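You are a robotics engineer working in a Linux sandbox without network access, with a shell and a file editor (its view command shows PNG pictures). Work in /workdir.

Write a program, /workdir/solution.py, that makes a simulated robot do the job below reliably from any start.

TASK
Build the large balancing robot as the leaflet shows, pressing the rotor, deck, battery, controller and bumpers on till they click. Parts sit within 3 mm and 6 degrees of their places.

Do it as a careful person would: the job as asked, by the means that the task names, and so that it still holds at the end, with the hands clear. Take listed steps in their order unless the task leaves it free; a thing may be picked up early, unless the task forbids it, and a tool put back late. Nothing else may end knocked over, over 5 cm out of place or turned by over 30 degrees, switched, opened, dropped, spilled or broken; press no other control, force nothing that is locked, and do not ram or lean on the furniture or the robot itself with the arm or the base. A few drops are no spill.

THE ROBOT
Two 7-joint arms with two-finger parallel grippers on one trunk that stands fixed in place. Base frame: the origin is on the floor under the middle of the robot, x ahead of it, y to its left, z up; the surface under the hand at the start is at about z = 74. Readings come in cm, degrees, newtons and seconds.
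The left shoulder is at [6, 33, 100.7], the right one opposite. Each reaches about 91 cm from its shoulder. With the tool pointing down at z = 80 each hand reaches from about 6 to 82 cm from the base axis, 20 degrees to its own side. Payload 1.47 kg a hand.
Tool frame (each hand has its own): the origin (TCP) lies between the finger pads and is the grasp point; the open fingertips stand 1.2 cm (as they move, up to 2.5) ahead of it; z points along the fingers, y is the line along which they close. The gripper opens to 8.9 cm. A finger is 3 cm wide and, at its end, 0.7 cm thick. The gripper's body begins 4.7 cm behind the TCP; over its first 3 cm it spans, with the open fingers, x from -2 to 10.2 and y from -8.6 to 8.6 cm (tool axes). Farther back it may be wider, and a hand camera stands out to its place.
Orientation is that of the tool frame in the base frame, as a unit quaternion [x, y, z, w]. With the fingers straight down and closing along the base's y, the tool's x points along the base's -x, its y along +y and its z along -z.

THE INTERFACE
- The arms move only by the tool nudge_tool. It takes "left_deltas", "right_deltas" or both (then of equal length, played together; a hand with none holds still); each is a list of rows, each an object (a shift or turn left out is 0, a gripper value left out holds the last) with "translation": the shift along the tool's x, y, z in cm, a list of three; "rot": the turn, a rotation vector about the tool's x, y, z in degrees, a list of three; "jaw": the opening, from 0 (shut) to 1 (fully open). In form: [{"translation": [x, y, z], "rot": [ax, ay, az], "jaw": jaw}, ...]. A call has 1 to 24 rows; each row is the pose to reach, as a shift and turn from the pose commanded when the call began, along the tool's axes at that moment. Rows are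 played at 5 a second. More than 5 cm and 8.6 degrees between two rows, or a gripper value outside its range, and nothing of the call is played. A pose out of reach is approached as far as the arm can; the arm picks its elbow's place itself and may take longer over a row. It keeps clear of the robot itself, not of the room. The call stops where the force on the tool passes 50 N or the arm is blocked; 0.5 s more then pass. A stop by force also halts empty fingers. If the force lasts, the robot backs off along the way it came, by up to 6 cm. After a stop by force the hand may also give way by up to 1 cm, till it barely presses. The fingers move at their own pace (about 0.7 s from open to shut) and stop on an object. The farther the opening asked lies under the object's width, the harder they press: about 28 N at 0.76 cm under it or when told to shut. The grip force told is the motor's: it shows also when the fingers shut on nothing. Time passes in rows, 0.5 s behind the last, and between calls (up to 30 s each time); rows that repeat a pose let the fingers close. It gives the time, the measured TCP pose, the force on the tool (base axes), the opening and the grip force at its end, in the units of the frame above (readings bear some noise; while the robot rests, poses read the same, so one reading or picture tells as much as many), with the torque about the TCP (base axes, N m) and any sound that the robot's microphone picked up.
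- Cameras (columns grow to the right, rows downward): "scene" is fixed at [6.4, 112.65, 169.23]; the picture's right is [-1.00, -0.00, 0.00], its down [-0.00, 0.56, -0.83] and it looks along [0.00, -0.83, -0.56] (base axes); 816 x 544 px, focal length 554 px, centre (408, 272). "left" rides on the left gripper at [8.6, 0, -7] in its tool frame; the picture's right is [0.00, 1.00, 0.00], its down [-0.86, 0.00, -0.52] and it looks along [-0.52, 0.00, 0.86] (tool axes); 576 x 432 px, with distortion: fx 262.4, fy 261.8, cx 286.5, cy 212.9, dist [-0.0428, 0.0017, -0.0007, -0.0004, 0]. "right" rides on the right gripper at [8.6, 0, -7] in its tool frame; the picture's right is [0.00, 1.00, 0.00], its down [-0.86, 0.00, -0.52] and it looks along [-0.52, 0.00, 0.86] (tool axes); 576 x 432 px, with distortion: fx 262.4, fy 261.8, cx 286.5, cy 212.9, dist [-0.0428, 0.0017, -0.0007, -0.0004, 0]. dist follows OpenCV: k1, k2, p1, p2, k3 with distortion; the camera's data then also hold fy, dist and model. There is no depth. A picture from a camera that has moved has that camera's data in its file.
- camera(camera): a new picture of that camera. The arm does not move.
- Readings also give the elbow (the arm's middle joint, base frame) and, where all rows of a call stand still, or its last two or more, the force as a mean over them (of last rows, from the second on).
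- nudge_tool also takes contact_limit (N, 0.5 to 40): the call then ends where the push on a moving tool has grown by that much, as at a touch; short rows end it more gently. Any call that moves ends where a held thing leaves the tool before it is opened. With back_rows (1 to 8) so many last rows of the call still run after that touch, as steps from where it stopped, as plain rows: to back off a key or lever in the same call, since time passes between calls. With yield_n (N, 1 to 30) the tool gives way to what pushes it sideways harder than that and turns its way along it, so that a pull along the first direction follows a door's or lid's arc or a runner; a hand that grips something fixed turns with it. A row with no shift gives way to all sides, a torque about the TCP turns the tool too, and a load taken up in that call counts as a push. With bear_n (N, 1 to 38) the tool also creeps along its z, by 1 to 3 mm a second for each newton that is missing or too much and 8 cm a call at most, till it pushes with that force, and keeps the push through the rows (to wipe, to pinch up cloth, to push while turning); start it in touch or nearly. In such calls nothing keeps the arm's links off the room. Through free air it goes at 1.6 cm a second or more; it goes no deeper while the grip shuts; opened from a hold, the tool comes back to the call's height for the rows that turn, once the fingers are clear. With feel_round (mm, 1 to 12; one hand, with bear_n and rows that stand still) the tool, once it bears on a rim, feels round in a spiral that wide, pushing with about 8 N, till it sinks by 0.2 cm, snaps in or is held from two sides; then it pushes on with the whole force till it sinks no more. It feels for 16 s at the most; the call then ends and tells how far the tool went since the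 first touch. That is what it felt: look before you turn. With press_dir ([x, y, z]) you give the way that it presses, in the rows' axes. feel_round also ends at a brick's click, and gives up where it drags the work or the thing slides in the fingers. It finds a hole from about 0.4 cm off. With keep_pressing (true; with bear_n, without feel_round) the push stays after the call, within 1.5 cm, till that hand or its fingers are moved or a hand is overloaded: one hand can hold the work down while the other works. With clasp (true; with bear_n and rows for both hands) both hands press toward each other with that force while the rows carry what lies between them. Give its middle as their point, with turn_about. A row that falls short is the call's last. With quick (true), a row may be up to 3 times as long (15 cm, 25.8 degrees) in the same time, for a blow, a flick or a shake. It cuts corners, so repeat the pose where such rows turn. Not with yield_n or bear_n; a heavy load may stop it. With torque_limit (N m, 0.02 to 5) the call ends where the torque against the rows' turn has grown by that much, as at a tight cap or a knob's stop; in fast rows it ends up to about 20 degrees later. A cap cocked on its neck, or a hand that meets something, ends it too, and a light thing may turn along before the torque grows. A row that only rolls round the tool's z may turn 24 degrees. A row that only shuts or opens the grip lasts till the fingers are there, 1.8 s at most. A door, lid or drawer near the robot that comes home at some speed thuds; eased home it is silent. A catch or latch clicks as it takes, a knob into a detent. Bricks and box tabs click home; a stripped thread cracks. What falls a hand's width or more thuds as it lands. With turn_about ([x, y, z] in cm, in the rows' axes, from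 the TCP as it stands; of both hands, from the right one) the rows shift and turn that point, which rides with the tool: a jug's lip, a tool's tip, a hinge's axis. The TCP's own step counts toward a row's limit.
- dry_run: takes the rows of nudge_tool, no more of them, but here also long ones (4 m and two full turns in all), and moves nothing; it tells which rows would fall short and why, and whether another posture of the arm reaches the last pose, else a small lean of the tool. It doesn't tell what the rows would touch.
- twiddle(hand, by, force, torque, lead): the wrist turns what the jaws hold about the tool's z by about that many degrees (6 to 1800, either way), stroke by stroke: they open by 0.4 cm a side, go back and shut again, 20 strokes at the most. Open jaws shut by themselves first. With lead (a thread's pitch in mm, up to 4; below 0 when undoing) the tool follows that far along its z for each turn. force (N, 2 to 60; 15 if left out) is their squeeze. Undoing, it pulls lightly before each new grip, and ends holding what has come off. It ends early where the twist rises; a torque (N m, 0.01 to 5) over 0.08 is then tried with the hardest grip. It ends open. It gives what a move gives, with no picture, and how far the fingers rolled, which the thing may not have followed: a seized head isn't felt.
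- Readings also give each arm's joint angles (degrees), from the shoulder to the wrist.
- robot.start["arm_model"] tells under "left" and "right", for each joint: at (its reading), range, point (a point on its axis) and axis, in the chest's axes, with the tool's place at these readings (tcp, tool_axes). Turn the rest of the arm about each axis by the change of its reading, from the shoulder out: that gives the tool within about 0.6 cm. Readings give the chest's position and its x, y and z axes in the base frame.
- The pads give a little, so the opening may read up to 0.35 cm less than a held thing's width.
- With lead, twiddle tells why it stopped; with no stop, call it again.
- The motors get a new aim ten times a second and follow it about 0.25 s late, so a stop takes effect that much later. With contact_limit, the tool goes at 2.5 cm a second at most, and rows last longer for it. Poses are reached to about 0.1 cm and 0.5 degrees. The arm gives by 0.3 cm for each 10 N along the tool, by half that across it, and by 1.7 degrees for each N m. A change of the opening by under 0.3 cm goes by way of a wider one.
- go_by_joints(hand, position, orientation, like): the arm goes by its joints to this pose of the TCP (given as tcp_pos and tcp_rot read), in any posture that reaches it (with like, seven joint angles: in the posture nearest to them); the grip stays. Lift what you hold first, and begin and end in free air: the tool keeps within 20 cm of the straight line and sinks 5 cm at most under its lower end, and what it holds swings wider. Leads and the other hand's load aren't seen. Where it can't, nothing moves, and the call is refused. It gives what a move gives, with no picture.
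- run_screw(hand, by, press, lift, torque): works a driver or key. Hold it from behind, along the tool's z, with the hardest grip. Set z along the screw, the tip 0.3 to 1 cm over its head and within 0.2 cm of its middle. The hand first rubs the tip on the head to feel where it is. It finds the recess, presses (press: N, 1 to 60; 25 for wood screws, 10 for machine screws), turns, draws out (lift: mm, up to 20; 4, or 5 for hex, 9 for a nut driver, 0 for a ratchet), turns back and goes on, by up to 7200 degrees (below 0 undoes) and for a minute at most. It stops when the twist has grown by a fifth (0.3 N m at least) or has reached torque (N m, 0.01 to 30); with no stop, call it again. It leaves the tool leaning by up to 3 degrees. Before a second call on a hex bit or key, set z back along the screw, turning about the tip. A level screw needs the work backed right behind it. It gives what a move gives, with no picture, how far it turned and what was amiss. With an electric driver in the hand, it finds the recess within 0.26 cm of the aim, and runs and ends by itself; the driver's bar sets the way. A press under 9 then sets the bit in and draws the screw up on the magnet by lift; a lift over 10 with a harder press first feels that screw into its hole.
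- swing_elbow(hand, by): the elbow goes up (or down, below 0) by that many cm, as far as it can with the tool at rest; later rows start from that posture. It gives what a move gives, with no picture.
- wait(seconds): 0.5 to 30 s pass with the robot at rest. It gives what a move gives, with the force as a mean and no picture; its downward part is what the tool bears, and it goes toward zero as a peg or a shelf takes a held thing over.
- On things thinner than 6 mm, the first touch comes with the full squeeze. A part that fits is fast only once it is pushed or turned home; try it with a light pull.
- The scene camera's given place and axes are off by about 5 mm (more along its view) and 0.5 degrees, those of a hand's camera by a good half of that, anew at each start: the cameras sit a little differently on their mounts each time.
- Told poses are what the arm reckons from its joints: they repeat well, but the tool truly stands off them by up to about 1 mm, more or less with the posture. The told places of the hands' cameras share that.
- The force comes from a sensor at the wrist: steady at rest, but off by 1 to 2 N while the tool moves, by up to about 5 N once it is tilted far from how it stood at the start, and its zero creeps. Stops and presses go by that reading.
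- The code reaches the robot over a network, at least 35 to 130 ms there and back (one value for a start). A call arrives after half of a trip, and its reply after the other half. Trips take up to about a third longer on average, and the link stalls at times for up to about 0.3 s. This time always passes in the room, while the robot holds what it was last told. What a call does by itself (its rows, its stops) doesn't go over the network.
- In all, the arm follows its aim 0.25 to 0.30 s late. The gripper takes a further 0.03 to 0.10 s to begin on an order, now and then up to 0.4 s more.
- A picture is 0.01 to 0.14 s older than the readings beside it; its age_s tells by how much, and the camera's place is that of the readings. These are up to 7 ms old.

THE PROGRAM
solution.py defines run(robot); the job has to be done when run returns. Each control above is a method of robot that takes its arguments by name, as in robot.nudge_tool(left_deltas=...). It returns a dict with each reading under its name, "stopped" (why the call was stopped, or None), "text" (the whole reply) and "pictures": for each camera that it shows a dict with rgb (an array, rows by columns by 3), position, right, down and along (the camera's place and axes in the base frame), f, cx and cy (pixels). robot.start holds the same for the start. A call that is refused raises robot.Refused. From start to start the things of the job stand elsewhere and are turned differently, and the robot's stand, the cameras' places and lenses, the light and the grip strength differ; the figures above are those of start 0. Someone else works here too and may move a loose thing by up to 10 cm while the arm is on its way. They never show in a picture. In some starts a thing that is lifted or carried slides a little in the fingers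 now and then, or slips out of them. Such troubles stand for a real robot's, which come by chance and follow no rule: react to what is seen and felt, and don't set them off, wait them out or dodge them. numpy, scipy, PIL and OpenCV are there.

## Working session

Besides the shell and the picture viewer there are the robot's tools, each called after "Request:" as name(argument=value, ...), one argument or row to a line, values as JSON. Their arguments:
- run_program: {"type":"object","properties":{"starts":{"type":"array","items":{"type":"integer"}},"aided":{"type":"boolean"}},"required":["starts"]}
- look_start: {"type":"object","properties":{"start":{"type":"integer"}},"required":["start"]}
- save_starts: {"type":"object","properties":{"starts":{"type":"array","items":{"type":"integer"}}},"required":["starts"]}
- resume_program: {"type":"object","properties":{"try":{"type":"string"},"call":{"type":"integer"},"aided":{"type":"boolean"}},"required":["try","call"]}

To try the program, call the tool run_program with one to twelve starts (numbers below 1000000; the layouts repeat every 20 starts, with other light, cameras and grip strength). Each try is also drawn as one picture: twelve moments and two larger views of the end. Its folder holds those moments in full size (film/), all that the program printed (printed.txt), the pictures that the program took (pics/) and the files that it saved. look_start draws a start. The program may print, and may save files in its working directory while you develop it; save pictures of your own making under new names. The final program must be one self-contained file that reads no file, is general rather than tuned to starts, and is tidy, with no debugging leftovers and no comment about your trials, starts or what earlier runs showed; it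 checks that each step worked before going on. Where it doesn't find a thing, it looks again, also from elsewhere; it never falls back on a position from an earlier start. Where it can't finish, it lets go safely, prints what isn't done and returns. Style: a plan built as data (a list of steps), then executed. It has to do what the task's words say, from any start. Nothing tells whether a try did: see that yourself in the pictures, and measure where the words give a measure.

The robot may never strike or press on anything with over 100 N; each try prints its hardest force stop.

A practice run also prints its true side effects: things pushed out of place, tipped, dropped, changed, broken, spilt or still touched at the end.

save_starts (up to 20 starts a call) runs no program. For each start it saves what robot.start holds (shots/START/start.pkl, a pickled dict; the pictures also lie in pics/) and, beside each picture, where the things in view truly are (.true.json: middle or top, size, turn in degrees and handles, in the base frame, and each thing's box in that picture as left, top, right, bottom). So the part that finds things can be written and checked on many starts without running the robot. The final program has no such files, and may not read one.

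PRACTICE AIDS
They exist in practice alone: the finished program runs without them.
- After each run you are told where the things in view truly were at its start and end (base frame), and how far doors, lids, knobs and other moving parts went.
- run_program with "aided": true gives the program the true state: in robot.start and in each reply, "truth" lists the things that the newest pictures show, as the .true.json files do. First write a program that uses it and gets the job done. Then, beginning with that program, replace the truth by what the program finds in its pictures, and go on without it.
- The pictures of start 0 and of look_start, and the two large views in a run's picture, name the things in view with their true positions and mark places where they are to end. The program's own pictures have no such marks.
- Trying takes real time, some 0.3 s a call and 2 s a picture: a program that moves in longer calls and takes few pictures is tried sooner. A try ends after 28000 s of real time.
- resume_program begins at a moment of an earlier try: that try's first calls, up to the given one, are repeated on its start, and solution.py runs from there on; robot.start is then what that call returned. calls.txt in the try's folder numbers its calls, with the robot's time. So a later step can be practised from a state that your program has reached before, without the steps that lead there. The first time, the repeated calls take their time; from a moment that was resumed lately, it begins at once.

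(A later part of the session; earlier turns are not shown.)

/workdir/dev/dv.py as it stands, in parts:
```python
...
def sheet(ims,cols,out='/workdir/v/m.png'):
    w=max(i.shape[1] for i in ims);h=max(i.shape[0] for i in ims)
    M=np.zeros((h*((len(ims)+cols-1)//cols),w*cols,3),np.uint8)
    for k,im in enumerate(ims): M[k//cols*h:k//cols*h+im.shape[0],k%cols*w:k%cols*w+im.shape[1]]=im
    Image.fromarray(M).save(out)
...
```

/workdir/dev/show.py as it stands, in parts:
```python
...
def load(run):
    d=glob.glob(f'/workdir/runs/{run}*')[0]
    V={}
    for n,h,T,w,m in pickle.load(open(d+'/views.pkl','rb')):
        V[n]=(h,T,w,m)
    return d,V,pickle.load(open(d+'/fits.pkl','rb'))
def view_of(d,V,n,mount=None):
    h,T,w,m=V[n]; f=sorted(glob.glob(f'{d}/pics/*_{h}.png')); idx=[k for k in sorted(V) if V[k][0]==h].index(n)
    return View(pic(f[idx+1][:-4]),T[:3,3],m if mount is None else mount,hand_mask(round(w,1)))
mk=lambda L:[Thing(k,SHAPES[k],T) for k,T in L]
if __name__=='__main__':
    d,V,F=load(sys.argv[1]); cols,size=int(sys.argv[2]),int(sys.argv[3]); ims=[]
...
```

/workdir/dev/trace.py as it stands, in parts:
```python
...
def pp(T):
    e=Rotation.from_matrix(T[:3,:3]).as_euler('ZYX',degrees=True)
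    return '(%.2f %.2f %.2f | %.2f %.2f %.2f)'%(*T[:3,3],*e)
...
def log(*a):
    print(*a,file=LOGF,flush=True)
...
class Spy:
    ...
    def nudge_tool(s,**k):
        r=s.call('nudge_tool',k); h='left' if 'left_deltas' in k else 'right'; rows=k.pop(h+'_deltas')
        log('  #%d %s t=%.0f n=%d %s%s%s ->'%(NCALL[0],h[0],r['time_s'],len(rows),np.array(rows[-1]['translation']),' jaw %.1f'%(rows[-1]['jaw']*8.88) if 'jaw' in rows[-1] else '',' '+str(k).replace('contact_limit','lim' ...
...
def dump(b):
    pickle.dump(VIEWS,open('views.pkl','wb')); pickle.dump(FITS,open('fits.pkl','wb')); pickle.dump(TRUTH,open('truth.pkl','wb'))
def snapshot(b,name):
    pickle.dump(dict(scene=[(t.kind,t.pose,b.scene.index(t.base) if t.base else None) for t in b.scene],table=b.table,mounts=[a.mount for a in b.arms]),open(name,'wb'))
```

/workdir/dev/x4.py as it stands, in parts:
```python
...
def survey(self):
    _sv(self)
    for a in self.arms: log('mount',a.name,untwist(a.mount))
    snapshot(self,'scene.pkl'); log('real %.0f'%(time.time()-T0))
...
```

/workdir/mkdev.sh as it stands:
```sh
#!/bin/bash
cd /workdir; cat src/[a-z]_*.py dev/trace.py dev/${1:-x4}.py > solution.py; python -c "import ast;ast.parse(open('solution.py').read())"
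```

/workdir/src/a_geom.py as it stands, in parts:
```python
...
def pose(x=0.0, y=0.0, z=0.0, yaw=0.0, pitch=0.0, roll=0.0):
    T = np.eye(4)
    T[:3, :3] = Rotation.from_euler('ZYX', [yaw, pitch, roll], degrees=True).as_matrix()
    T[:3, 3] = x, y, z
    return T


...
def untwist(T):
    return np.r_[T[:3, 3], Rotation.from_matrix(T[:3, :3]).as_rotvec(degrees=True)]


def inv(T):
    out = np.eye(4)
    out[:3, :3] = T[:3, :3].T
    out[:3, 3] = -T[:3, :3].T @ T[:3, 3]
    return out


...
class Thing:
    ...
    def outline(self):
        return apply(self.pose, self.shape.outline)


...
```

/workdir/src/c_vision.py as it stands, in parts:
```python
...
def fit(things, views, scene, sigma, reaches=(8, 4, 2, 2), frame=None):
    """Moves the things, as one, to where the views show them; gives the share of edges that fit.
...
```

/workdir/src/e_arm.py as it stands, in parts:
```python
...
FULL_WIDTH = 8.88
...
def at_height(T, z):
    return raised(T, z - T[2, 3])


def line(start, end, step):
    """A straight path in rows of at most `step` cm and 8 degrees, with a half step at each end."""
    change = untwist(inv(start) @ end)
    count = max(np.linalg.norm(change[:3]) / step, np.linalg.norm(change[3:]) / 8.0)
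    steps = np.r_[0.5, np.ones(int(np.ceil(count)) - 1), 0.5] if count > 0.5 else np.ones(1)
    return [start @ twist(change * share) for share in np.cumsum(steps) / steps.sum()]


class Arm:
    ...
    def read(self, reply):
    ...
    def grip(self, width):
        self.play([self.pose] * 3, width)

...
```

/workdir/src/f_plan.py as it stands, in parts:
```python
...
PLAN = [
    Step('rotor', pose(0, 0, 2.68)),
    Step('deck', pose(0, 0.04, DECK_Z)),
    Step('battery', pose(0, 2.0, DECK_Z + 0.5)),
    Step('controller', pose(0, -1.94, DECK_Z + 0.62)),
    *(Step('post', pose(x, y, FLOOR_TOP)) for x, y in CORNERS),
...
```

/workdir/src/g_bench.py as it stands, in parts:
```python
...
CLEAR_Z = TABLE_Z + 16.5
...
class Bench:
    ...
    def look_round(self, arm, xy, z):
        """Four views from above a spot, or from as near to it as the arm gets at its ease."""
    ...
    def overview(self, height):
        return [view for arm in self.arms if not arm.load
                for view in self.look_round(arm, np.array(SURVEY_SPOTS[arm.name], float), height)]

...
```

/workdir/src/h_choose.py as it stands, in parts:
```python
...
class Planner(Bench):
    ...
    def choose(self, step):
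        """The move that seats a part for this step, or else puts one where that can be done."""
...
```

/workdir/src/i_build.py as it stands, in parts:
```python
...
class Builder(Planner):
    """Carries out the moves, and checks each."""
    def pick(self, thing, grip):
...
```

View /workdir/runs/015_start5/film.png

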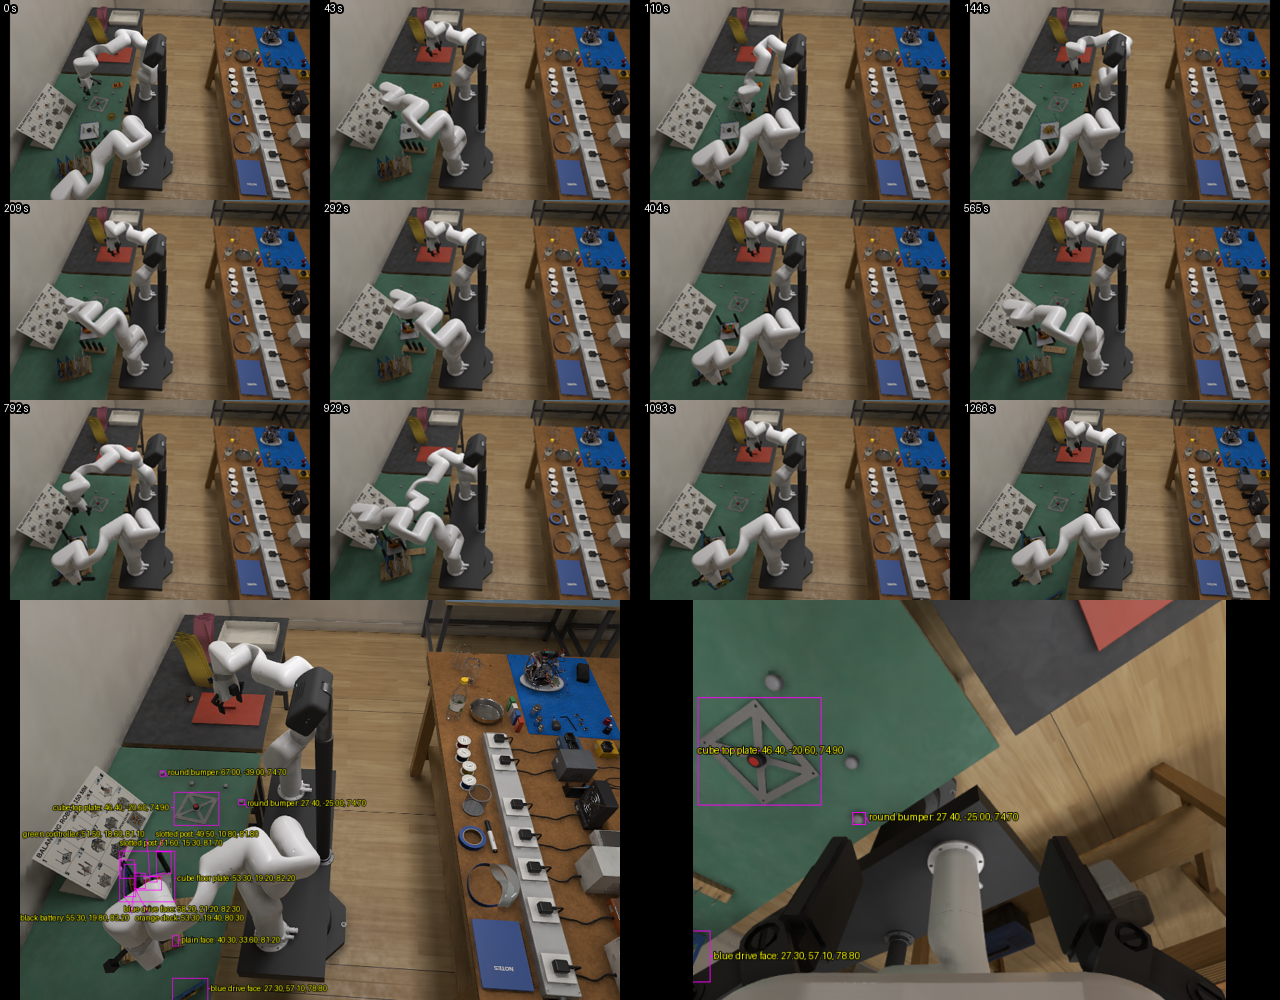

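```bash
cd /workdir; sed -n 283,352p runs/015_start5/trace.txt | cut -c1-190
```

```text
== MOVE post left from (32.02 22.21 75.37 | -93.61 0.01 -0.01) grip (0.00 0.00 11.80 | 90.00 0.00 180.00) w 1.6 seat (-6.50 6.50 1.58 | -90.00 0.00 0.00) real 590
  #195 l t=385 n=3 [0. 0. 0.] jaw 3.2 -> [54.21, 1.29, 94.15] F [-0.3, 0.5, -0.1] w 3.24
  #196 l t=387 joints -> [32.0, 22.26, 93.03] [-13 -43  32 154  24  66  -2] Fz -0.1 w 3.24
  #197 l t=388 n=1 [-0.   -0.    0.06] {'lim': 6} -> [32.03, 22.22, 92.93] F [-0.2, 0.2, -0.3] w 3.24
  #198 l look
     fit post x1 v1 share 0.91 (32.08 22.20 75.37 | -93.54 -0.02 -0.12) moved [-0.    0.06  0.   -0.11 -0.04  0.07]
  #199 l t=389 n=3 [0.05 0.01 1.  ] -> [32.06, 22.22, 91.93] F [-0.5, 0.4, -0.3] w 3.24
  #200 l t=392 n=6 [0.01 0.01 4.76] {'lim': 5} -> [32.07, 22.22, 87.19] F [-0.1, 0.5, -0.4] w 3.24
  #201 l t=393 n=3 [0. 0. 0.] jaw 0.0 -> [32.06, 22.22, 87.17] F [-0.2, 0.7, -0.1] w 1.6
  #202 l t=395 n=7 [-0.01 -0.01 -3.  ] {'lim': 15} -> [32.06, 22.15, 90.19] F [-0.1, 0.6, -0.9] w 1.6
  #203 l t=397 n=5 [ -0.    -0.05 -12.11] -> [32.14, 22.21, 102.29] F [0.0, 0.4, -1.0] w 1.6
  #204 l t=399 joints -> [51.54, 14.01, 102.77] [ 16   3   7 104  -1  73 -55] Fz 7.3 w 1.6
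  #205 l look
     fit floor x8 v1 share 0.85 (46.51 6.34 73.90 | -77.57 -0.00 0.08) moved [-0.03  0.04 -0.1   0.08 -0.   -0.06]
     fit post x1 v1 share 0.71 (51.42 14.11 90.97 | -168.05 -0.47 -0.34) moved [ 0.13 -0.12 -0.   -0.12 -0.55 -0.15]
     fit post x1 v1 share 0.84 (51.43 14.00 89.82 | -167.76 -0.43 0.95) moved [ 0.14 -0.01 -1.14  1.17 -0.52  0.14]
  #206 l t=400 n=1 [-0.04  0.08 -0.  ] -> [51.49, 13.98, 102.76] F [-1.8, 1.0, 7.5] w 1.6
  #207 l t=402 n=2 [-0.07  0.05  1.52] {'lim': 6} -> [51.63, 13.94, 102.77] F [0.4, 0.7, 0.4] w 1.6 CONTACT row 2 
!!  Setback something is in the way of the post
  #208 l t=404 joints -> [31.95, 52.02, 105.97] [-35 -31  -1 130  -1  81   1] Fz -0.7 w 1.6
  #209 r t=406 n=3 [0. 0. 0.] jaw 8.9 -> [31.97, -51.97, 105.99] F [-0.2, -0.2, -0.2] w 8.87
  #210 r t=410 joints -> [46.19, 6.06, 102.97] [ 45  16  -1  86   0  78 135] Fz -0.1 w 8.87
  #211 r look
  #212 r t=412 joints -> [46.19, 5.98, 103.0] [40 16  5 86 -1 78 46] Fz 0.0 w 8.87
  #213 r look
  #214 r t=415 joints -> [46.18, 5.97, 103.0] [ 42  16   2  86  -1  78 -45] Fz 0.0 w 8.87
  #215 r look
  #216 r t=418 joints -> [46.15, 6.03, 103.01] [  37   16    9   86   -3   78 -133] Fz -0.3 w 8.87
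  #217 r look
  found floor share 0.88 (46.53 6.31 73.99 | -77.77 -0.03 0.02) scores [0.12 0.48 0.48 0.48 0.48]
== MOVE post left from (32.00 52.06 94.17 | -53.89 -0.03 0.07) grip (0.00 0.00 11.80 | 90.00 0.00 180.00) w 1.6 seat (-6.50 6.50 1.58 | -90.00 0.00 0.00) real 653
  #218 r t=432 joints -> [31.94, -51.98, 105.95] [-35 -31  -1 130  -1  80   1] Fz 0.0 w 8.87
  #219 l t=434 joints -> [51.42, 14.02, 102.29] [ 16   2   7 105  -1  72 -54] Fz -0.2 w 1.6
  #220 l look
     fit floor x8 v1 share 0.85 (46.43 6.34 73.93 | -77.60 -0.00 0.07) moved [-0.05 -0.09 -0.07  0.07 -0.    0.16]
     fit post x1 v1 share 0.69 (51.22 14.24 90.48 | -168.31 -0.61 -0.35) moved [ 0.15 -0.27 -0.01 -0.22 -0.58 -0.33]
     fit post x1 v1 share 0.88 (51.02 14.81 89.12 | -168.25 -1.00 -3.71) moved [ 0.23 -0.87 -1.37 -3.58 -0.97 -0.3 ]
  #221 l t=436 n=1 [-0.07  0.04 -0.  ] -> [51.36, 14.22, 102.25] F [-1.0, 1.3, -1.1] w 1.6
  #222 l t=436 n=1 [ 0.16  0.02 -0.41] {'lim': 6} -> [51.45, 14.06, 102.76] F [-0.3, 1.0, -0.5] w 1.6
  #223 l look
     fit floor x8 v1 share 0.87 (46.51 6.34 73.97 | -77.49 -0.06 0.04) moved [ 0.02  0.08 -0.03  0.04 -0.06  0.11]
     fit post x1 v1 share 0.38 (51.72 13.39 90.98 | -167.45 0.70 3.45) moved [ 0.19 -0.06  0.   -0.06 -0.75 -0.39]
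     fit post x1 v1 share 0.85 (51.50 14.66 89.71 | -167.19 0.81 -2.95) moved [ 0.15 -1.43 -1.19 -6.46 -0.61 -0.17]
  #224 l t=438 n=1 [-0.15  0.    0.19] -> [51.43, 14.19, 102.64] F [-0.3, 1.7, 0.9] w 1.6
  #225 l t=440 n=17 [-0.17  0.03  1.57] {'lim': 4} -> [51.4, 14.16, 102.35] F [0.0, 0.6, 0.1] w 1.6 CONTACT row 7 
  #226 l t=440 n=1 [ 0.02 -0.   -0.21] {'lim': 15} -> [51.34, 14.16, 102.54] F [-0.3, 0.4, -0.6] w 1.6
  #227 l look
     fit floor x8 v1 share 0.90 (46.47 6.31 73.96 | -77.54 -0.05 0.04) moved [ 0.02 -0.05 -0.04  0.04 -0.05 -0.05]
     fit post x1 v1 share 0.31 (51.59 12.85 90.81 | -168.08 0.07 6.36) moved [ 0.19 -0.03  0.   -0.03 -0.67 -0.43]
     fit post x1 v1 share 0.81 (51.35 14.24 90.03 | -167.26 0.29 -0.20) moved [ 0.13 -1.52 -0.62 -6.6  -0.38  0.33]
  #228 l t=442 n=2 [ 0.07 -0.07  0.56] -> [51.51, 14.03, 102.34] F [-1.7, 0.9, 4.5] w 1.6
  #229 l t=443 n=1 [-0.06  0.08  0.23] -> [51.5, 14.02, 102.33] F [-1.4, 1.3, 6.9] w 1.6
  #230 l t=444 n=1 [-0.06  0.07  0.23] -> [51.49, 14.03, 102.3] F [-0.4, 0.5, 9.6] w 1.6
  #231 l t=445 n=1 [-0.08  0.09  0.2 ] -> [51.47, 14.06, 102.17] F [-0.3, 0.5, 10.1] w 1.6
  #232 l t=446 n=1 [-0.05  0.08  0.11] -> [51.36, 14.08, 102.02] F [0.4, 0.5, 9.9] w 1.6
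  #233 l t=446 n=1 [ 0.05 -0.07  0.03] -> [51.4, 14.01, 101.96] F [0.0, -0.2, 9.2] w 1.6
  #234 l t=450 n=16 [-0.17  0.02  1.45] {'lim': 4} -> [51.43, 14.06, 100.5] F [-0.7, 1.3, 10.1] w 1.6
  #235 l t=454 n=24 [-1.25  0.15 11.54] {'lim': 7} -> [51.36, 14.31, 93.82] F [-0.4, 0.8, -1.8] w 1.6 CONTACT row 16
  #236 l t=458 n=18 [ 0.85 -0.09 -8.13] {'lim': 15} -> [51.41, 14.34, 102.1] F [-0.2, 0.3, -0.5] w 1.6
  #237 l look
     fit floor x8 v1 share 0.32 (47.34 6.59 73.96 | -76.05 -0.05 0.02) moved [-0.09  0.91 -0.04  0.02 -0.05  1.49]
     fit post x1 v1 share 0.20 (51.90 12.94 90.38 | -167.19 0.66 6.32) moved [-0.08  0.17 -0.01  0.2   0.29  0.49]
     fit post x1 v1 share 0.21 (51.89 13.01 90.06 | -167.41 0.67 5.12) moved [-0.08  0.06 -0.32 -1.01  0.27  0.28]
  #238 l t=460 n=3 [-0.13 -0.63  0.8 ] -> [52.03, 14.46, 101.29] F [-0.1, 0.2, -0.5] w 1.6
  #239 l t=464 n=16 [0.01 0.   1.49] {'lim': 4} -> [52.01, 14.49, 99.8] F [-0.3, 0.5, -0.5] w 1.6
  #240 l t=467 n=24 [ 0.07  0.01 11.6 ] {'lim': 7} -> [52.05, 14.55, 95.07] F [-0.4, 0.4, -4.4] w 1.6 CONTACT row 12
  #241 l t=470 n=14 [-0.05 -0.01 -6.23] {'lim': 15} -> [52.09, 14.47, 101.58] F [-0.3, 0.4, -0.6] w 1.6
  #242 l look
     fit floor x8 v1 share 0.06 (46.11 6.79 74.01 | -82.70 -0.01 0.01) moved [-0.49 -1.15  0.01  0.01 -0.01 -6.65]
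!!  Setback the assembly is not where it was
```

```bash
cd /workdir/dev; cat dv.py; python show.py 015_start5 3 420 205:post+ 220:post+ 223:post+ 227:post+ 237:post+ 181:post+; grep -n "look" ../runs/015_start5/trace.txt | sed -n 38,50p
```

```text
import sys,glob,json,os,pickle,time
import numpy as np, cv2
from PIL import Image
_src=''.join(open(f).read() for f in sorted(glob.glob('/workdir/src/[a-y]_*.py')))
exec(compile(_src,'src','exec'),globals())
np.set_printoptions(precision=3,suppress=True,linewidth=200)
def pic(path):
    d=json.load(open(path+'.json')); d['rgb']=np.array(Image.open(path+'.png').convert('RGB')); return d
def thing(kind,x,y,yaw,z=0): return Thing(kind,SHAPES[kind],pose(x,y,TABLE_Z+z,yaw))
def overlay(view,things,scene,S=4,pad=15,box_=None,wire=False,size=None):
    E=[Edges(view,t,scene) for t in things]; E=[e for e in E if len(e)]
    allp=np.concatenate([view.project(apply(t.pose,t.shape.corners)) for t in things])
    allp=allp[allp[:,0]>-98]
    x0,y0=np.maximum(allp.min(0)-pad,0).astype(int); x1,y1=np.minimum(allp.max(0)+pad,[576,432]).astype(int)
    if box_: x0,y0,x1,y1=box_
    if size: S=size/max(x1-x0,y1-y0,1)
    im=np.clip(255*(np.clip(view.image[y0:y1,x0:x1],0,None)/230.)**0.8,0,255).astype(np.uint8)
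    im=cv2.resize(im,None,fx=S,fy=S,interpolation=cv2.INTER_CUBIC)
    f=lambda p:tuple(np.round(((p-[x0,y0]+0.5)*S-0.5)*16).astype(int).tolist())
    if wire:
        for t in things:
            P=apply(t.pose,t.shape.points); eye=view.pose[:3,3]; d=np.linalg.norm(P-eye,axis=1)
            vis=cast(view.occluders(list({id(q):q for q in [t,*scene]}.values())),eye,(P-eye)/d[:,None])[0]>d-0.04
            for p in view.project(P[vis]): cv2.circle(im,f(p),10,(0,255,255),-1,cv2.LINE_AA,4)
    for e in E:
        P,g,o,c=e.measure(3)
        for p,oo,cc in zip(view.project(P),o,c):
            cv2.circle(im,f(p),16,(255,0,255) if cc>0.2 and abs(oo)<0.7 else (255,255,0) if cc>0.2 else (255,0,0),-1,cv2.LINE_AA,4)
    return im[::-1,::-1]
def sheet(ims,cols,out='/workdir/v/m.png'):
    w=max(i.shape[1] for i in ims);h=max(i.shape[0] for i in ims)
    M=np.zeros((h*((len(ims)+cols-1)//cols),w*cols,3),np.uint8)
    for k,im in enumerate(ims): M[k//cols*h:k//cols*h+im.shape[0],k%cols*w:k%cols*w+im.shape[1]]=im
    Image.fromarray(M).save(out)
def pp(T): 
    e=Rotation.from_matrix(T[:3,:3]).as_euler('ZYX',degrees=True)
    return '(%.2f %.2f %.2f | %.2f %.2f %.2f)'%(*T[:3,3],*e)
231:  #161 l look
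237:  #164 l look
248:  #172 l look
255:  #176 l look
263:  #183 l look
269:  #186 l look
280:  #194 l look
287:  #198 l look
295:  #205 l look
305:  #211 r look
307:  #213 r look
309:  #215 r look
311:  #217 r lookTraceback (most recent call last):
  File "/workdir/dev/show.py", line 16, in <module>
    n,_,kind=a.partition(':'); n=int(n); v=view_of(d,V,n)
                                           ~~~~~~~^^^^^^^
  File "/workdir/dev/show.py", line 10, in view_of
    h,T,w,m=V[n]; f=sorted(glob.glob(f'{d}/pics/*_{h}.png')); idx=[k for k in sorted(V) if V[k][0]==h].index(n)
            ~^^^
KeyError: 181
```

View /workdir/v/m.png

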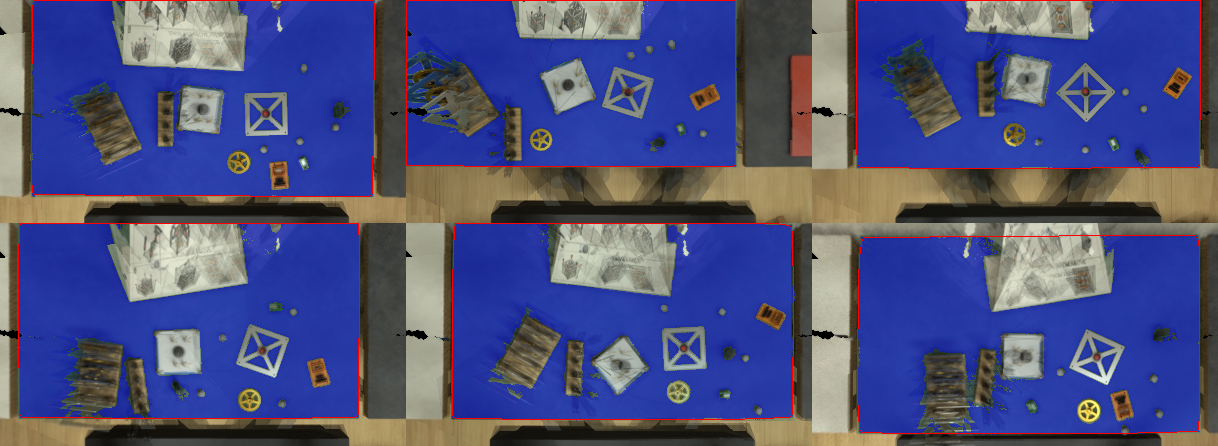

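```bash
cd /workdir/dev; python show.py 015_start5 3 420 183:post+ 205:post+ 220:post+ 223:post+ 227:post+ 237:post+
```

```text
(no output)
```

View /workdir/v/m.png

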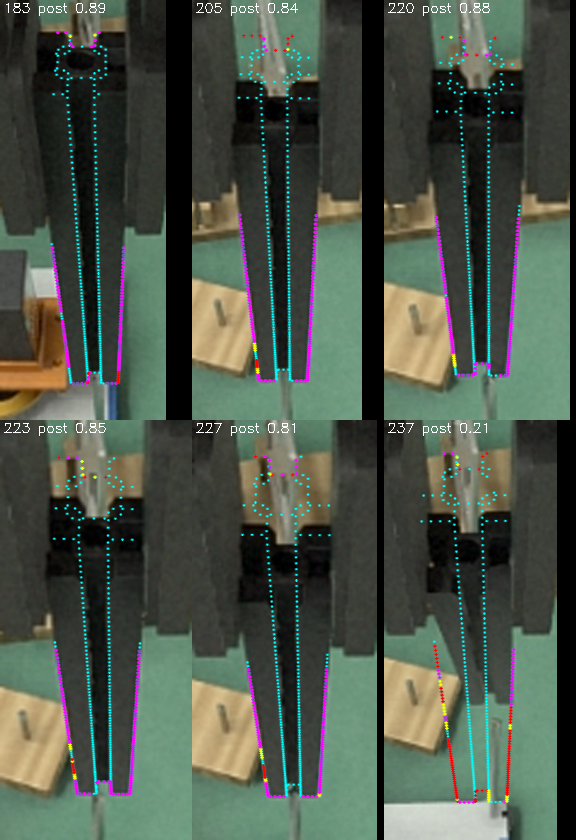

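```bash
cd /workdir
cat > dev/x5.py <<'EOF'

def run(robot):
    b=Builder(Spy(robot)); drops=[]
    try:
        b.survey(); snapshot(b,'scene.pkl')
        rng=np.random.default_rng(int(b.floor.pose[0,3]*100))
        order=[8,9,10,11,4,5,6,2,13,14,15,1,3,0,12]
        for i in order:
            step=PLAN[i]
            try:
                m=b.choose(step); arm=m.grip.arm
                b.pick(m.thing,m.grip)
            except (Setback,Unfinished) as e:
                log('!!',step.kind,e); continue
            th=arm.load
            hang=arm.pose[2,3]-th.outline()[:,2].min()
            top=at_height(arm.pose,CLEAR_Z+hang+1)
            goal=b.floor.pose@step.seat
            end=pose(*(goal[:2,3]-top[:2,3]))@top
            rows=line(arm.pose,top,4)+line(top,end,4.5)
            k=int(rng.uniform(0.15,0.8)*len(rows)); rows=rows[:k+3]
            out=[]
            for j,T in enumerate(rows):
                s=untwist(inv(arm.pose)@T); out.append({'translation':s[:3].tolist(),'rot':s[3:].tolist()})
                if j>=k: out[-1]['jaw']=(arm.held_width+0.5)/FULL_WIDTH
            arm.load=None
            log('== DROP',th.kind,'from',pp(th.pose),'at',pp(rows[k]))
            arm.read(b.robot.nudge_tool(**{arm.name+'_deltas':out}))
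            b.scene.remove(th)
            xy=rows[k][:2,3]
            views=b.look_round(arm,xy,105)
            drops.append(dict(kind=th.kind,at=rows[k],views=[v.n for v in views],scene=[(t.kind,t.pose) for t in b.scene]))
            pickle.dump(drops,open('drops.pkl','wb')); dump(b)
        views=b.overview(107)
        drops.append(dict(kind=None,views=[v.n for v in views],scene=[(t.kind,t.pose) for t in b.scene]))
        pickle.dump(drops,open('drops.pkl','wb'))
    finally: dump(b)
EOF
./mkdev.sh x5; python - <<'EOF'
import pickle
t=pickle.load(open('/workdir/runs/015_start0/truth.pkl','rb'))
for x in t[-3][1]: print(x)
import json
s=pickle.load(open('/workdir/shots/0/start.pkl','rb'))
for j in s['arm_model']['left']['joints'] if 'joints' in s['arm_model']['left'] else [s['arm_model']['left']]: print(j)
EOF
```

```text
{'name': 'cube floor plate', 'centre': [53.1, 5.7, 81.5], 'size': [15.2, 15.2, 15.0], 'yaw': -97.0, 'tilt': 0, 'foot_top_z': [74.0, 89.0]}
{'name': 'slotted post', 'centre': [38.4, 7.0, 74.8], 'size': [1.6, 1.6, 12.1], 'yaw': -152.0, 'tilt': 90, 'foot_top_z': [74.0, 75.6]}
{'name': 'slotted post', 'centre': [47.6, 18.2, 81.4], 'size': [1.6, 1.6, 12.1], 'yaw': -90.0, 'tilt': 0, 'foot_top_z': [75.4, 87.5]}
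{'name': 'slotted post', 'centre': [45.9, 0.0, 81.6], 'size': [1.6, 1.6, 12.1], 'yaw': 173.0, 'tilt': 0, 'foot_top_z': [75.6, 87.7]}
{'name': 'slotted post', 'centre': [47.4, 12.9, 81.6], 'size': [1.6, 1.6, 12.1], 'yaw': 173.0, 'tilt': 0, 'foot_top_z': [75.6, 87.7]}
{'name': 'plain face', 'centre': [39.2, 33.2, 81.2], 'size': [12.1, 0.3, 12.1], 'yaw': -65.0, 'tilt': 0, 'foot_top_z': [75.2, 87.3]}
{'name': 'plain face', 'centre': [44.2, 35.6, 81.2], 'size': [12.1, 0.3, 12.1], 'yaw': -65.0, 'tilt': 0, 'foot_top_z': [75.2, 87.3]}
{'name': 'blue drive face', 'centre': [48.6, 37.6, 81.2], 'size': [12.1, 1.7, 12.1], 'yaw': -65.0, 'tilt': 1, 'foot_top_z': [75.2, 87.3]}
{'name': 'blue drive face', 'centre': [53.7, 39.9, 81.2], 'size': [12.1, 1.7, 12.1], 'yaw': -65.0, 'tilt': 1, 'foot_top_z': [75.2, 87.3]}
{'name': 'cube top plate', 'centre': [51.8, -17.3, 74.9], 'size': [14.6, 14.6, 1.9], 'yaw': -178.0, 'tilt': 0, 'foot_top_z': [74.0, 75.9]}
{'name': 'brass rotor', 'centre': [53.2, 5.7, 77.4], 'size': [7.5, 7.6, 1.5], 'yaw': 31.0, 'tilt': 0, 'foot_top_z': [76.7, 78.2]}
{'name': 'orange deck', 'centre': [53.2, 5.7, 79.6], 'size': [5.6, 9.1, 1.6], 'yaw': -96.0, 'tilt': 0, 'foot_top_z': [78.8, 80.4]}
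{'name': 'black battery', 'centre': [55.1, 5.5, 82.5], 'size': [3.4, 2.0, 6.4], 'yaw': -96.0, 'tilt': 0, 'foot_top_z': [79.3, 85.7]}
{'name': 'green controller', 'centre': [51.2, 6.0, 80.4], 'size': [4.2, 2.6, 2.1], 'yaw': -97.0, 'tilt': 0, 'foot_top_z': [79.3, 81.4]}
{'name': 'round bumper', 'centre': [42.4, -29.0, 74.7], 'size': [2.2, 2.2, 1.4], 'yaw': 125.0, 'tilt': 0, 'foot_top_z': [74.0, 75.4]}
{'name': 'round bumper', 'centre': [67.6, -30.2, 74.7], 'size': [2.2, 2.2, 1.4], 'yaw': 163.0, 'tilt': 0, 'foot_top_z': [74.0, 75.4]}
{'at': [61.33, -25.32, -22.97, 119.95, -9.65, 83.72, -138.54], 'range': [[-175.0, 175.0], [-116.0, 118.0], [-175.0, 175.0], [-3.0, 181.0], [-175.0, 175.0], [-95.0, 178.0], [-175.0, 175.0]], 'point': [[6.0, 33.0, 0.0], [6.0, 33.0, 0.0], [-0.01, 43.99, 26.48], [3.88, 41.14, 28.55], [30.89, 19.03, 32.38], [30.89, 19.03, 32.38], [36.58, 14.0, 22.67]], 'axis': [[0.0, 0.0, -1.0], [0.8774, 0.4798, 0.0], [0.2052, -0.3753, -0.9039], [0.6386, 0.7512, -0.1669], [-0.7451, 0.6578, 0.11], [0.6618, 0.7497, -0.0003], [0.0007, -0.0001, 1.0]], 'slides': [False, False, False, False, False, False, False], 'tcp': [36.57, 14.01, 7.69], 'tool_axes': [[-1.0, -0.0004, 0.0007], [-0.0004, 1.0, 0.0001], [-0.0007, 0.0001, -1.0]]}
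```

Request:
run_program(
  starts=[0,2,6],
  aided=true,
)

```text
start 0: the program ran to its end; ended at 501 s after 275 calls; force stops 0; side effects: bot wheel was dropped, not set down; bot drive0 was dropped, not set down; bot lid was dropped, not set down; bot battery was dropped, not set down; bot post3 was dropped, not set down; picture: runs/016_start0/film.png
truly, at the start (base frame, cm): cube floor plate middle [53.2, 5.8, 81.5], turned -97.0 degrees; slotted post middle [43.0, 18.3, 81.4], turned -90.0 degrees; slotted post middle [47.6, 18.3, 81.4], turned -90.0 degrees; slotted post middle [52.2, 18.3, 81.4], turned -90.0 degrees; slotted post middle [56.8, 18.3, 81.4], turned -90.0 degrees; plain face middle [39.2, 33.2, 81.2], turned -65.0 degrees; plain face middle [44.2, 35.6, 81.2], turned -65.0 degrees; blue drive face middle [48.6, 37.6, 81.2], turned -65.0 degrees; blue drive face middle [53.7, 39.9, 81.2], turned -65.0 degrees; cube top plate middle [51.8, -17.3, 74.9], turned -178.0 degrees; brass rotor middle [35.2, -8.0, 74.7], turned 114.0 degrees; orange deck middle [30.6, -22.0, 74.8], turned -85.0 degrees; black battery middle [52.5, -41.7, 77.2], turned -174.0 degrees; green controller middle [34.7, -30.5, 75.0], turned -156.0 degrees; round bumper middle [42.4, -29.0, 74.7], turned 125.0 degrees; round bumper middle [67.6, -30.2, 74.7], turned 163.0 degrees
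truly, at the end (base frame, cm): cube floor plate middle [53.2, 5.8, 81.5], turned -97.0 degrees; slotted post middle [43.0, 18.3, 81.4], turned -90.0 degrees; slotted post middle [47.6, 18.3, 81.4], turned -90.0 degrees; slotted post middle [52.2, 18.3, 81.4], turned -90.0 degrees; slotted post middle [54.5, 17.0, 81.4], turned -100.0 degrees; plain face middle [38.9, 33.1, 81.2], turned -65.0 degrees; plain face middle [43.9, 35.4, 81.2], turned -65.0 degrees; blue drive face middle [47.1, 33.0, 80.8], turned -66.0 degrees; blue drive face middle [53.5, 39.8, 81.2], turned -65.0 degrees; cube top plate middle [51.5, -17.9, 74.9], turned -178.0 degrees; brass rotor middle [35.7, -7.7, 75.0], turned 102.0 degrees; orange deck middle [42.7, -6.9, 74.8], turned -83.0 degrees; black battery middle [46.6, -12.5, 75.4], turned 20.0 degrees; green controller middle [38.4, -21.2, 74.8], turned 111.0 degrees; round bumper middle [47.5, -16.9, 74.7], turned 16.0 degrees; round bumper middle [67.6, -30.2, 74.7], turned 163.0 degrees

start 2: the program ran to its end; ended at 553 s after 300 calls; force stops 0; side effects: bot drive0 was dropped, not set down; bot battery was dropped, not set down; bot wheel was dropped, not set down; bot plain1 was dropped, not set down; bot drive1 was dropped, not set down; picture: runs/016_start2/film.png
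truly, at the start (base frame, cm): cube floor plate middle [34.5, 5.2, 81.5], turned 132.0 degrees; slotted post middle [36.9, 22.2, 81.4], turned -93.0 degrees; slotted post middle [41.4, 21.9, 81.4], turned -93.0 degrees; slotted post middle [46.0, 21.7, 81.4], turned -93.0 degrees; slotted post middle [50.6, 21.4, 81.4], turned -93.0 degrees; plain face middle [39.2, 33.8, 81.2], turned -79.0 degrees; plain face middle [44.7, 34.8, 81.2], turned -79.0 degrees; blue drive face middle [49.5, 35.7, 81.2], turned -79.0 degrees; blue drive face middle [55.0, 36.8, 81.2], turned -79.0 degrees; cube top plate middle [48.3, -18.7, 74.9], turned -85.0 degrees; brass rotor middle [29.7, -11.4, 74.7], turned 2.0 degrees; orange deck middle [53.1, 9.1, 74.8], turned 110.0 degrees; black battery middle [68.1, -34.4, 77.2], turned 154.0 degrees; green controller middle [37.4, -30.7, 75.0], turned -80.0 degrees; round bumper middle [49.4, -33.2, 74.7], turned -6.0 degrees; round bumper middle [42.8, -38.9, 74.7], turned -53.0 degrees
truly, at the end (base frame, cm): cube floor plate middle [34.4, 5.2, 81.5], turned 132.0 degrees; slotted post middle [36.8, 22.1, 81.4], turned -93.0 degrees; slotted post middle [41.3, 21.8, 81.5], turned -78.0 degrees; slotted post middle [47.2, 20.2, 83.5], turned -99.0 degrees; slotted post middle [50.6, 21.4, 81.4], turned -95.0 degrees; plain face middle [39.0, 34.5, 81.2], turned -79.0 degrees; plain face middle [43.6, 21.5, 81.3], turned -82.0 degrees; blue drive face middle [40.5, 27.0, 82.1], turned -84.0 degrees; blue drive face middle [36.4, 12.7, 81.5], turned -90.0 degrees; cube top plate middle [48.2, -18.7, 74.9], turned -85.0 degrees; brass rotor middle [29.7, -11.2, 74.7], turned 8.0 degrees; orange deck middle [53.5, 10.1, 74.8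], turned 92.0 degrees; black battery middle [36.4, -1.5, 76.6], turned 39.0 degrees; green controller middle [37.1, -30.3, 75.0], turned -62.0 degrees; round bumper middle [46.6, -7.8, 74.7], turned -12.0 degrees; round bumper middle [34.1, -14.6, 75.1], turned -113.0 degrees

start 6: the program ran to its end; ended at 477 s after 264 calls; force stops 0; side effects: bot lid was dropped, not set down; bot drive0 was dropped, not set down; bot drive1 was dropped, not set down; bot wheel was dropped, not set down; picture: runs/016_start6/film.png
truly, at the start (base frame, cm): cube floor plate middle [46.5, 13.9, 81.5], turned 93.0 degrees; slotted post middle [28.1, 26.7, 81.4], turned -82.0 degrees; slotted post middle [32.7, 27.3, 81.4], turned -82.0 degrees; slotted post middle [37.3, 28.0, 81.4], turned -82.0 degrees; slotted post middle [41.8, 28.6, 81.4], turned -82.0 degrees; plain face middle [30.8, 41.8, 81.2], turned -97.0 degrees; plain face middle [36.3, 41.1, 81.2], turned -97.0 degrees; blue drive face middle [41.1, 40.5, 81.2], turned -97.0 degrees; blue drive face middle [46.7, 39.9, 81.2], turned -97.0 degrees; cube top plate middle [47.0, -16.0, 74.9], turned 71.0 degrees; brass rotor middle [30.0, -11.5, 74.7], turned 143.0 degrees; orange deck middle [39.4, -35.5, 74.8], turned -75.0 degrees; black battery middle [34.3, 14.2, 77.2], turned 8.0 degrees; green controller middle [62.1, -20.7, 75.0], turned -89.0 degrees; round bumper middle [60.5, -26.7, 74.7], turned 4.0 degrees; round bumper middle [32.3, 5.7, 74.7], turned 29.0 degrees
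truly, at the end (base frame, cm): cube floor plate middle [46.6, 14.0, 81.5], turned 93.0 degrees; slotted post middle [28.1, 26.7, 81.4], turned -82.0 degrees; slotted post middle [32.7, 27.3, 81.4], turned -82.0 degrees; slotted post middle [37.3, 28.0, 81.4], turned -82.0 degrees; slotted post middle [41.7, 28.5, 81.5], turned -82.0 degrees; plain face middle [30.8, 41.8, 81.2], turned -97.0 degrees; plain face middle [36.2, 41.1, 81.2], turned -97.0 degrees; blue drive face middle [38.5, 41.0, 82.3], turned -97.0 degrees; blue drive face middle [41.3, 22.7, 81.6], turned -100.0 degrees; cube top plate middle [47.2, -16.1, 75.2], turned 71.0 degrees; brass rotor middle [39.6, 3.3, 76.0], turned 145.0 degrees; orange deck middle [41.2, -25.6, 74.8], turned -89.0 degrees; black battery middle [34.5, 18.0, 75.7], turned 42.0 degrees; green controller middle [68.8, -27.5, 74.8], turned 164.0 degrees; round bumper middle [60.5, -26.7, 74.7], turned 4.0 degrees; round bumper middle [32.5, 5.6, 74.7], turned 33.0 degrees
```

```bash
cd /workdir; for s in 0 2 6; do echo start $s; grep -E "== DROP|!!" runs/016_start$s/trace.txt | sed -E 's/ \|[^)]*\)/)/g' | cut -c1-140; python - <<EOF
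import pickle
t=pickle.load(open('/workdir/runs/016_start$s/truth.pkl','rb'))
seen={}
for n,tr in t[-16:]:
    for x in tr: seen[(x['name'],tuple(x['centre']))]=x
for x in seen.values():
    if x['tilt']>2: print('   ',x['name'],x['centre'],'tilt',x['tilt'],x['foot_top_z'])
EOF
done
```

```text
start 0
== DROP drive face from (53.87 39.90 78.01) at (54.11 39.93 98.83)
== DROP drive face from (49.13 37.80 78.00) at (49.59 31.33 103.89)
!! plain face the plain face is not where it was
!! plain face the plain face lies otherwise than was thought
== DROP post from (56.85 18.30 78.42) at (52.19 15.62 103.30)
!! post the fingers landed on something at the post
!! post the fingers landed on something at the post
== DROP battery from (52.42 -41.75 77.04) at (54.36 -9.57 97.61)
== DROP bumper from (47.17 -41.40 77.08) at (47.27 -41.41 94.13)
== DROP bumper from (42.46 -29.04 77.03) at (43.74 -18.64 94.15)
== DROP bumper from (39.51 -16.69 77.01) at (44.37 -12.90 94.19)
== DROP deck from (30.58 -22.02 77.01) at (44.06 -6.37 94.43)
== DROP controller from (34.74 -30.43 76.99) at (37.49 -24.34 94.16)
== DROP rotor from (35.19 -8.04 77.04) at (35.24 -8.06 94.54)
== DROP top from (51.83 -17.34 76.99) at (51.83 -17.35 94.17)
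    blue drive face [47.1, 33.0, 80.8] tilt 17 [74.8, 86.8]
    brass rotor [35.7, -7.7, 75.0] tilt 5 [74.0, 76.1]
    black battery [46.6, -12.5, 75.4] tilt 89 [74.4, 76.5]
    green controller [38.4, -21.2, 74.8] tilt 166 [73.3, 76.3]
start 2
== DROP drive face from (55.97 36.74 78.06) at (36.12 9.69 103.87)
== DROP drive face from (50.48 35.93 78.04) at (38.94 21.24 103.93)
== DROP plain face from (44.47 34.94 78.16) at (41.48 19.99 103.77)
!! plain face the plain face lies otherwise than was thought
== DROP post from (50.61 21.28 78.45) at (50.59 21.27 95.14)
== DROP post from (45.98 21.53 78.41) at (45.95 21.55 98.32)
!! post the post is not where it was
== DROP battery from (67.98 -34.45 77.00) at (43.15 -7.44 97.61)
== DROP bumper from (49.34 -33.25 77.05) at (45.19 -6.00 94.13)
== DROP bumper from (52.07 -6.09 77.00) at (47.78 -1.04 94.16)
== DROP bumper from (42.76 -38.93 77.05) at (34.00 -16.68 94.12)
== DROP deck from (53.08 9.08 76.95) at (51.54 8.53 94.45)
== DROP controller from (37.39 -30.79 77.02) at (37.31 -28.72 94.20)
== DROP rotor from (29.61 -11.46 76.97) at (29.63 -11.43 94.65)
== DROP top from (48.25 -18.68 76.92) at (48.28 -18.68 92.39)
    slotted post [47.2, 20.2, 83.5] tilt 18 [77.4, 89.6]
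    plain face [43.6, 21.5, 81.3] tilt 13 [75.4, 87.2]
    blue drive face [40.5, 27.0, 82.1] tilt 59 [73.8, 90.5]
    blue drive face [36.4, 12.7, 81.5] tilt 9 [75.4, 87.6]
    black battery [36.4, -1.5, 76.6] tilt 90 [75.6, 77.6]
    round bumper [34.1, -14.6, 75.1] tilt 85 [73.6, 76.6]
start 6
== DROP drive face from (47.56 39.55 78.01) at (41.96 20.11 103.90)
== DROP drive face from (42.20 40.59 78.10) at (41.99 40.58 103.92)
!! plain face the plain face is not where it was
!! plain face the plain face is not where it was
!! post the post lies otherwise than was thought
!! post the fingers missed the post
!! post the fingers missed the post
== DROP battery from (34.28 14.23 77.04) at (34.25 14.23 95.80)
== DROP bumper from (51.42 -2.05 77.01) at (51.75 -0.50 94.13)
== DROP bumper from (32.20 5.73 76.99) at (32.27 5.70 92.30)
== DROP bumper from (28.96 -23.06 77.03) at (34.95 0.68 94.16)
== DROP deck from (39.40 -35.60 76.99) at (42.23 -24.03 94.49)
== DROP controller from (62.07 -20.69 77.02) at (62.08 -20.69 92.33)
== DROP rotor from (29.99 -11.56 77.01) at (40.68 4.81 94.58)
== DROP top from (47.03 -16.00 77.03) at (47.03 -16.01 94.19)
    blue drive face [38.5, 41.0, 82.3] tilt 31 [76.7, 87.9]
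    blue drive face [41.3, 22.7, 81.6] tilt 3 [75.3, 87.8]
    brass rotor [39.6, 3.3, 76.0] tilt 20 [73.7, 78.2]
    black battery [34.5, 18.0, 75.7] tilt 90 [74.0, 77.4]
    green controller [68.8, -27.5, 74.8] tilt 166 [73.3, 76.3]
```

```bash
cd /workdir/dev; cat > dr.py <<'EOF'
from show import *
def drops(run):
    d,V,F=load(run); return d,V,pickle.load(open(d+'/drops.pkl','rb'))
if __name__=='__main__':
    ims=[]
    for a in sys.argv[2:]:
        run,k,j=a.split(':'); d,V,D=drops(run); v=view_of(d,V,D[int(k)]['views'][int(j)])
        im=np.ascontiguousarray(np.clip(v.image*1.25,0,255).astype(np.uint8)[::-1,::-1][60:,70:-70]); cv2.putText(im,a+' '+str(D[int(k)]['kind']),(3,12),0,0.45,(255,255,255)); ims.append(im)
    sheet(ims,int(sys.argv[1]))
EOF
python dr.py 3 016_start0:0:1 016_start0:1:1 016_start0:2:1 016_start2:0:1 016_start2:1:1 016_start2:2:1 016_start2:4:2 016_start6:0:1 016_start6:1:1
```

```text
(no output)
```

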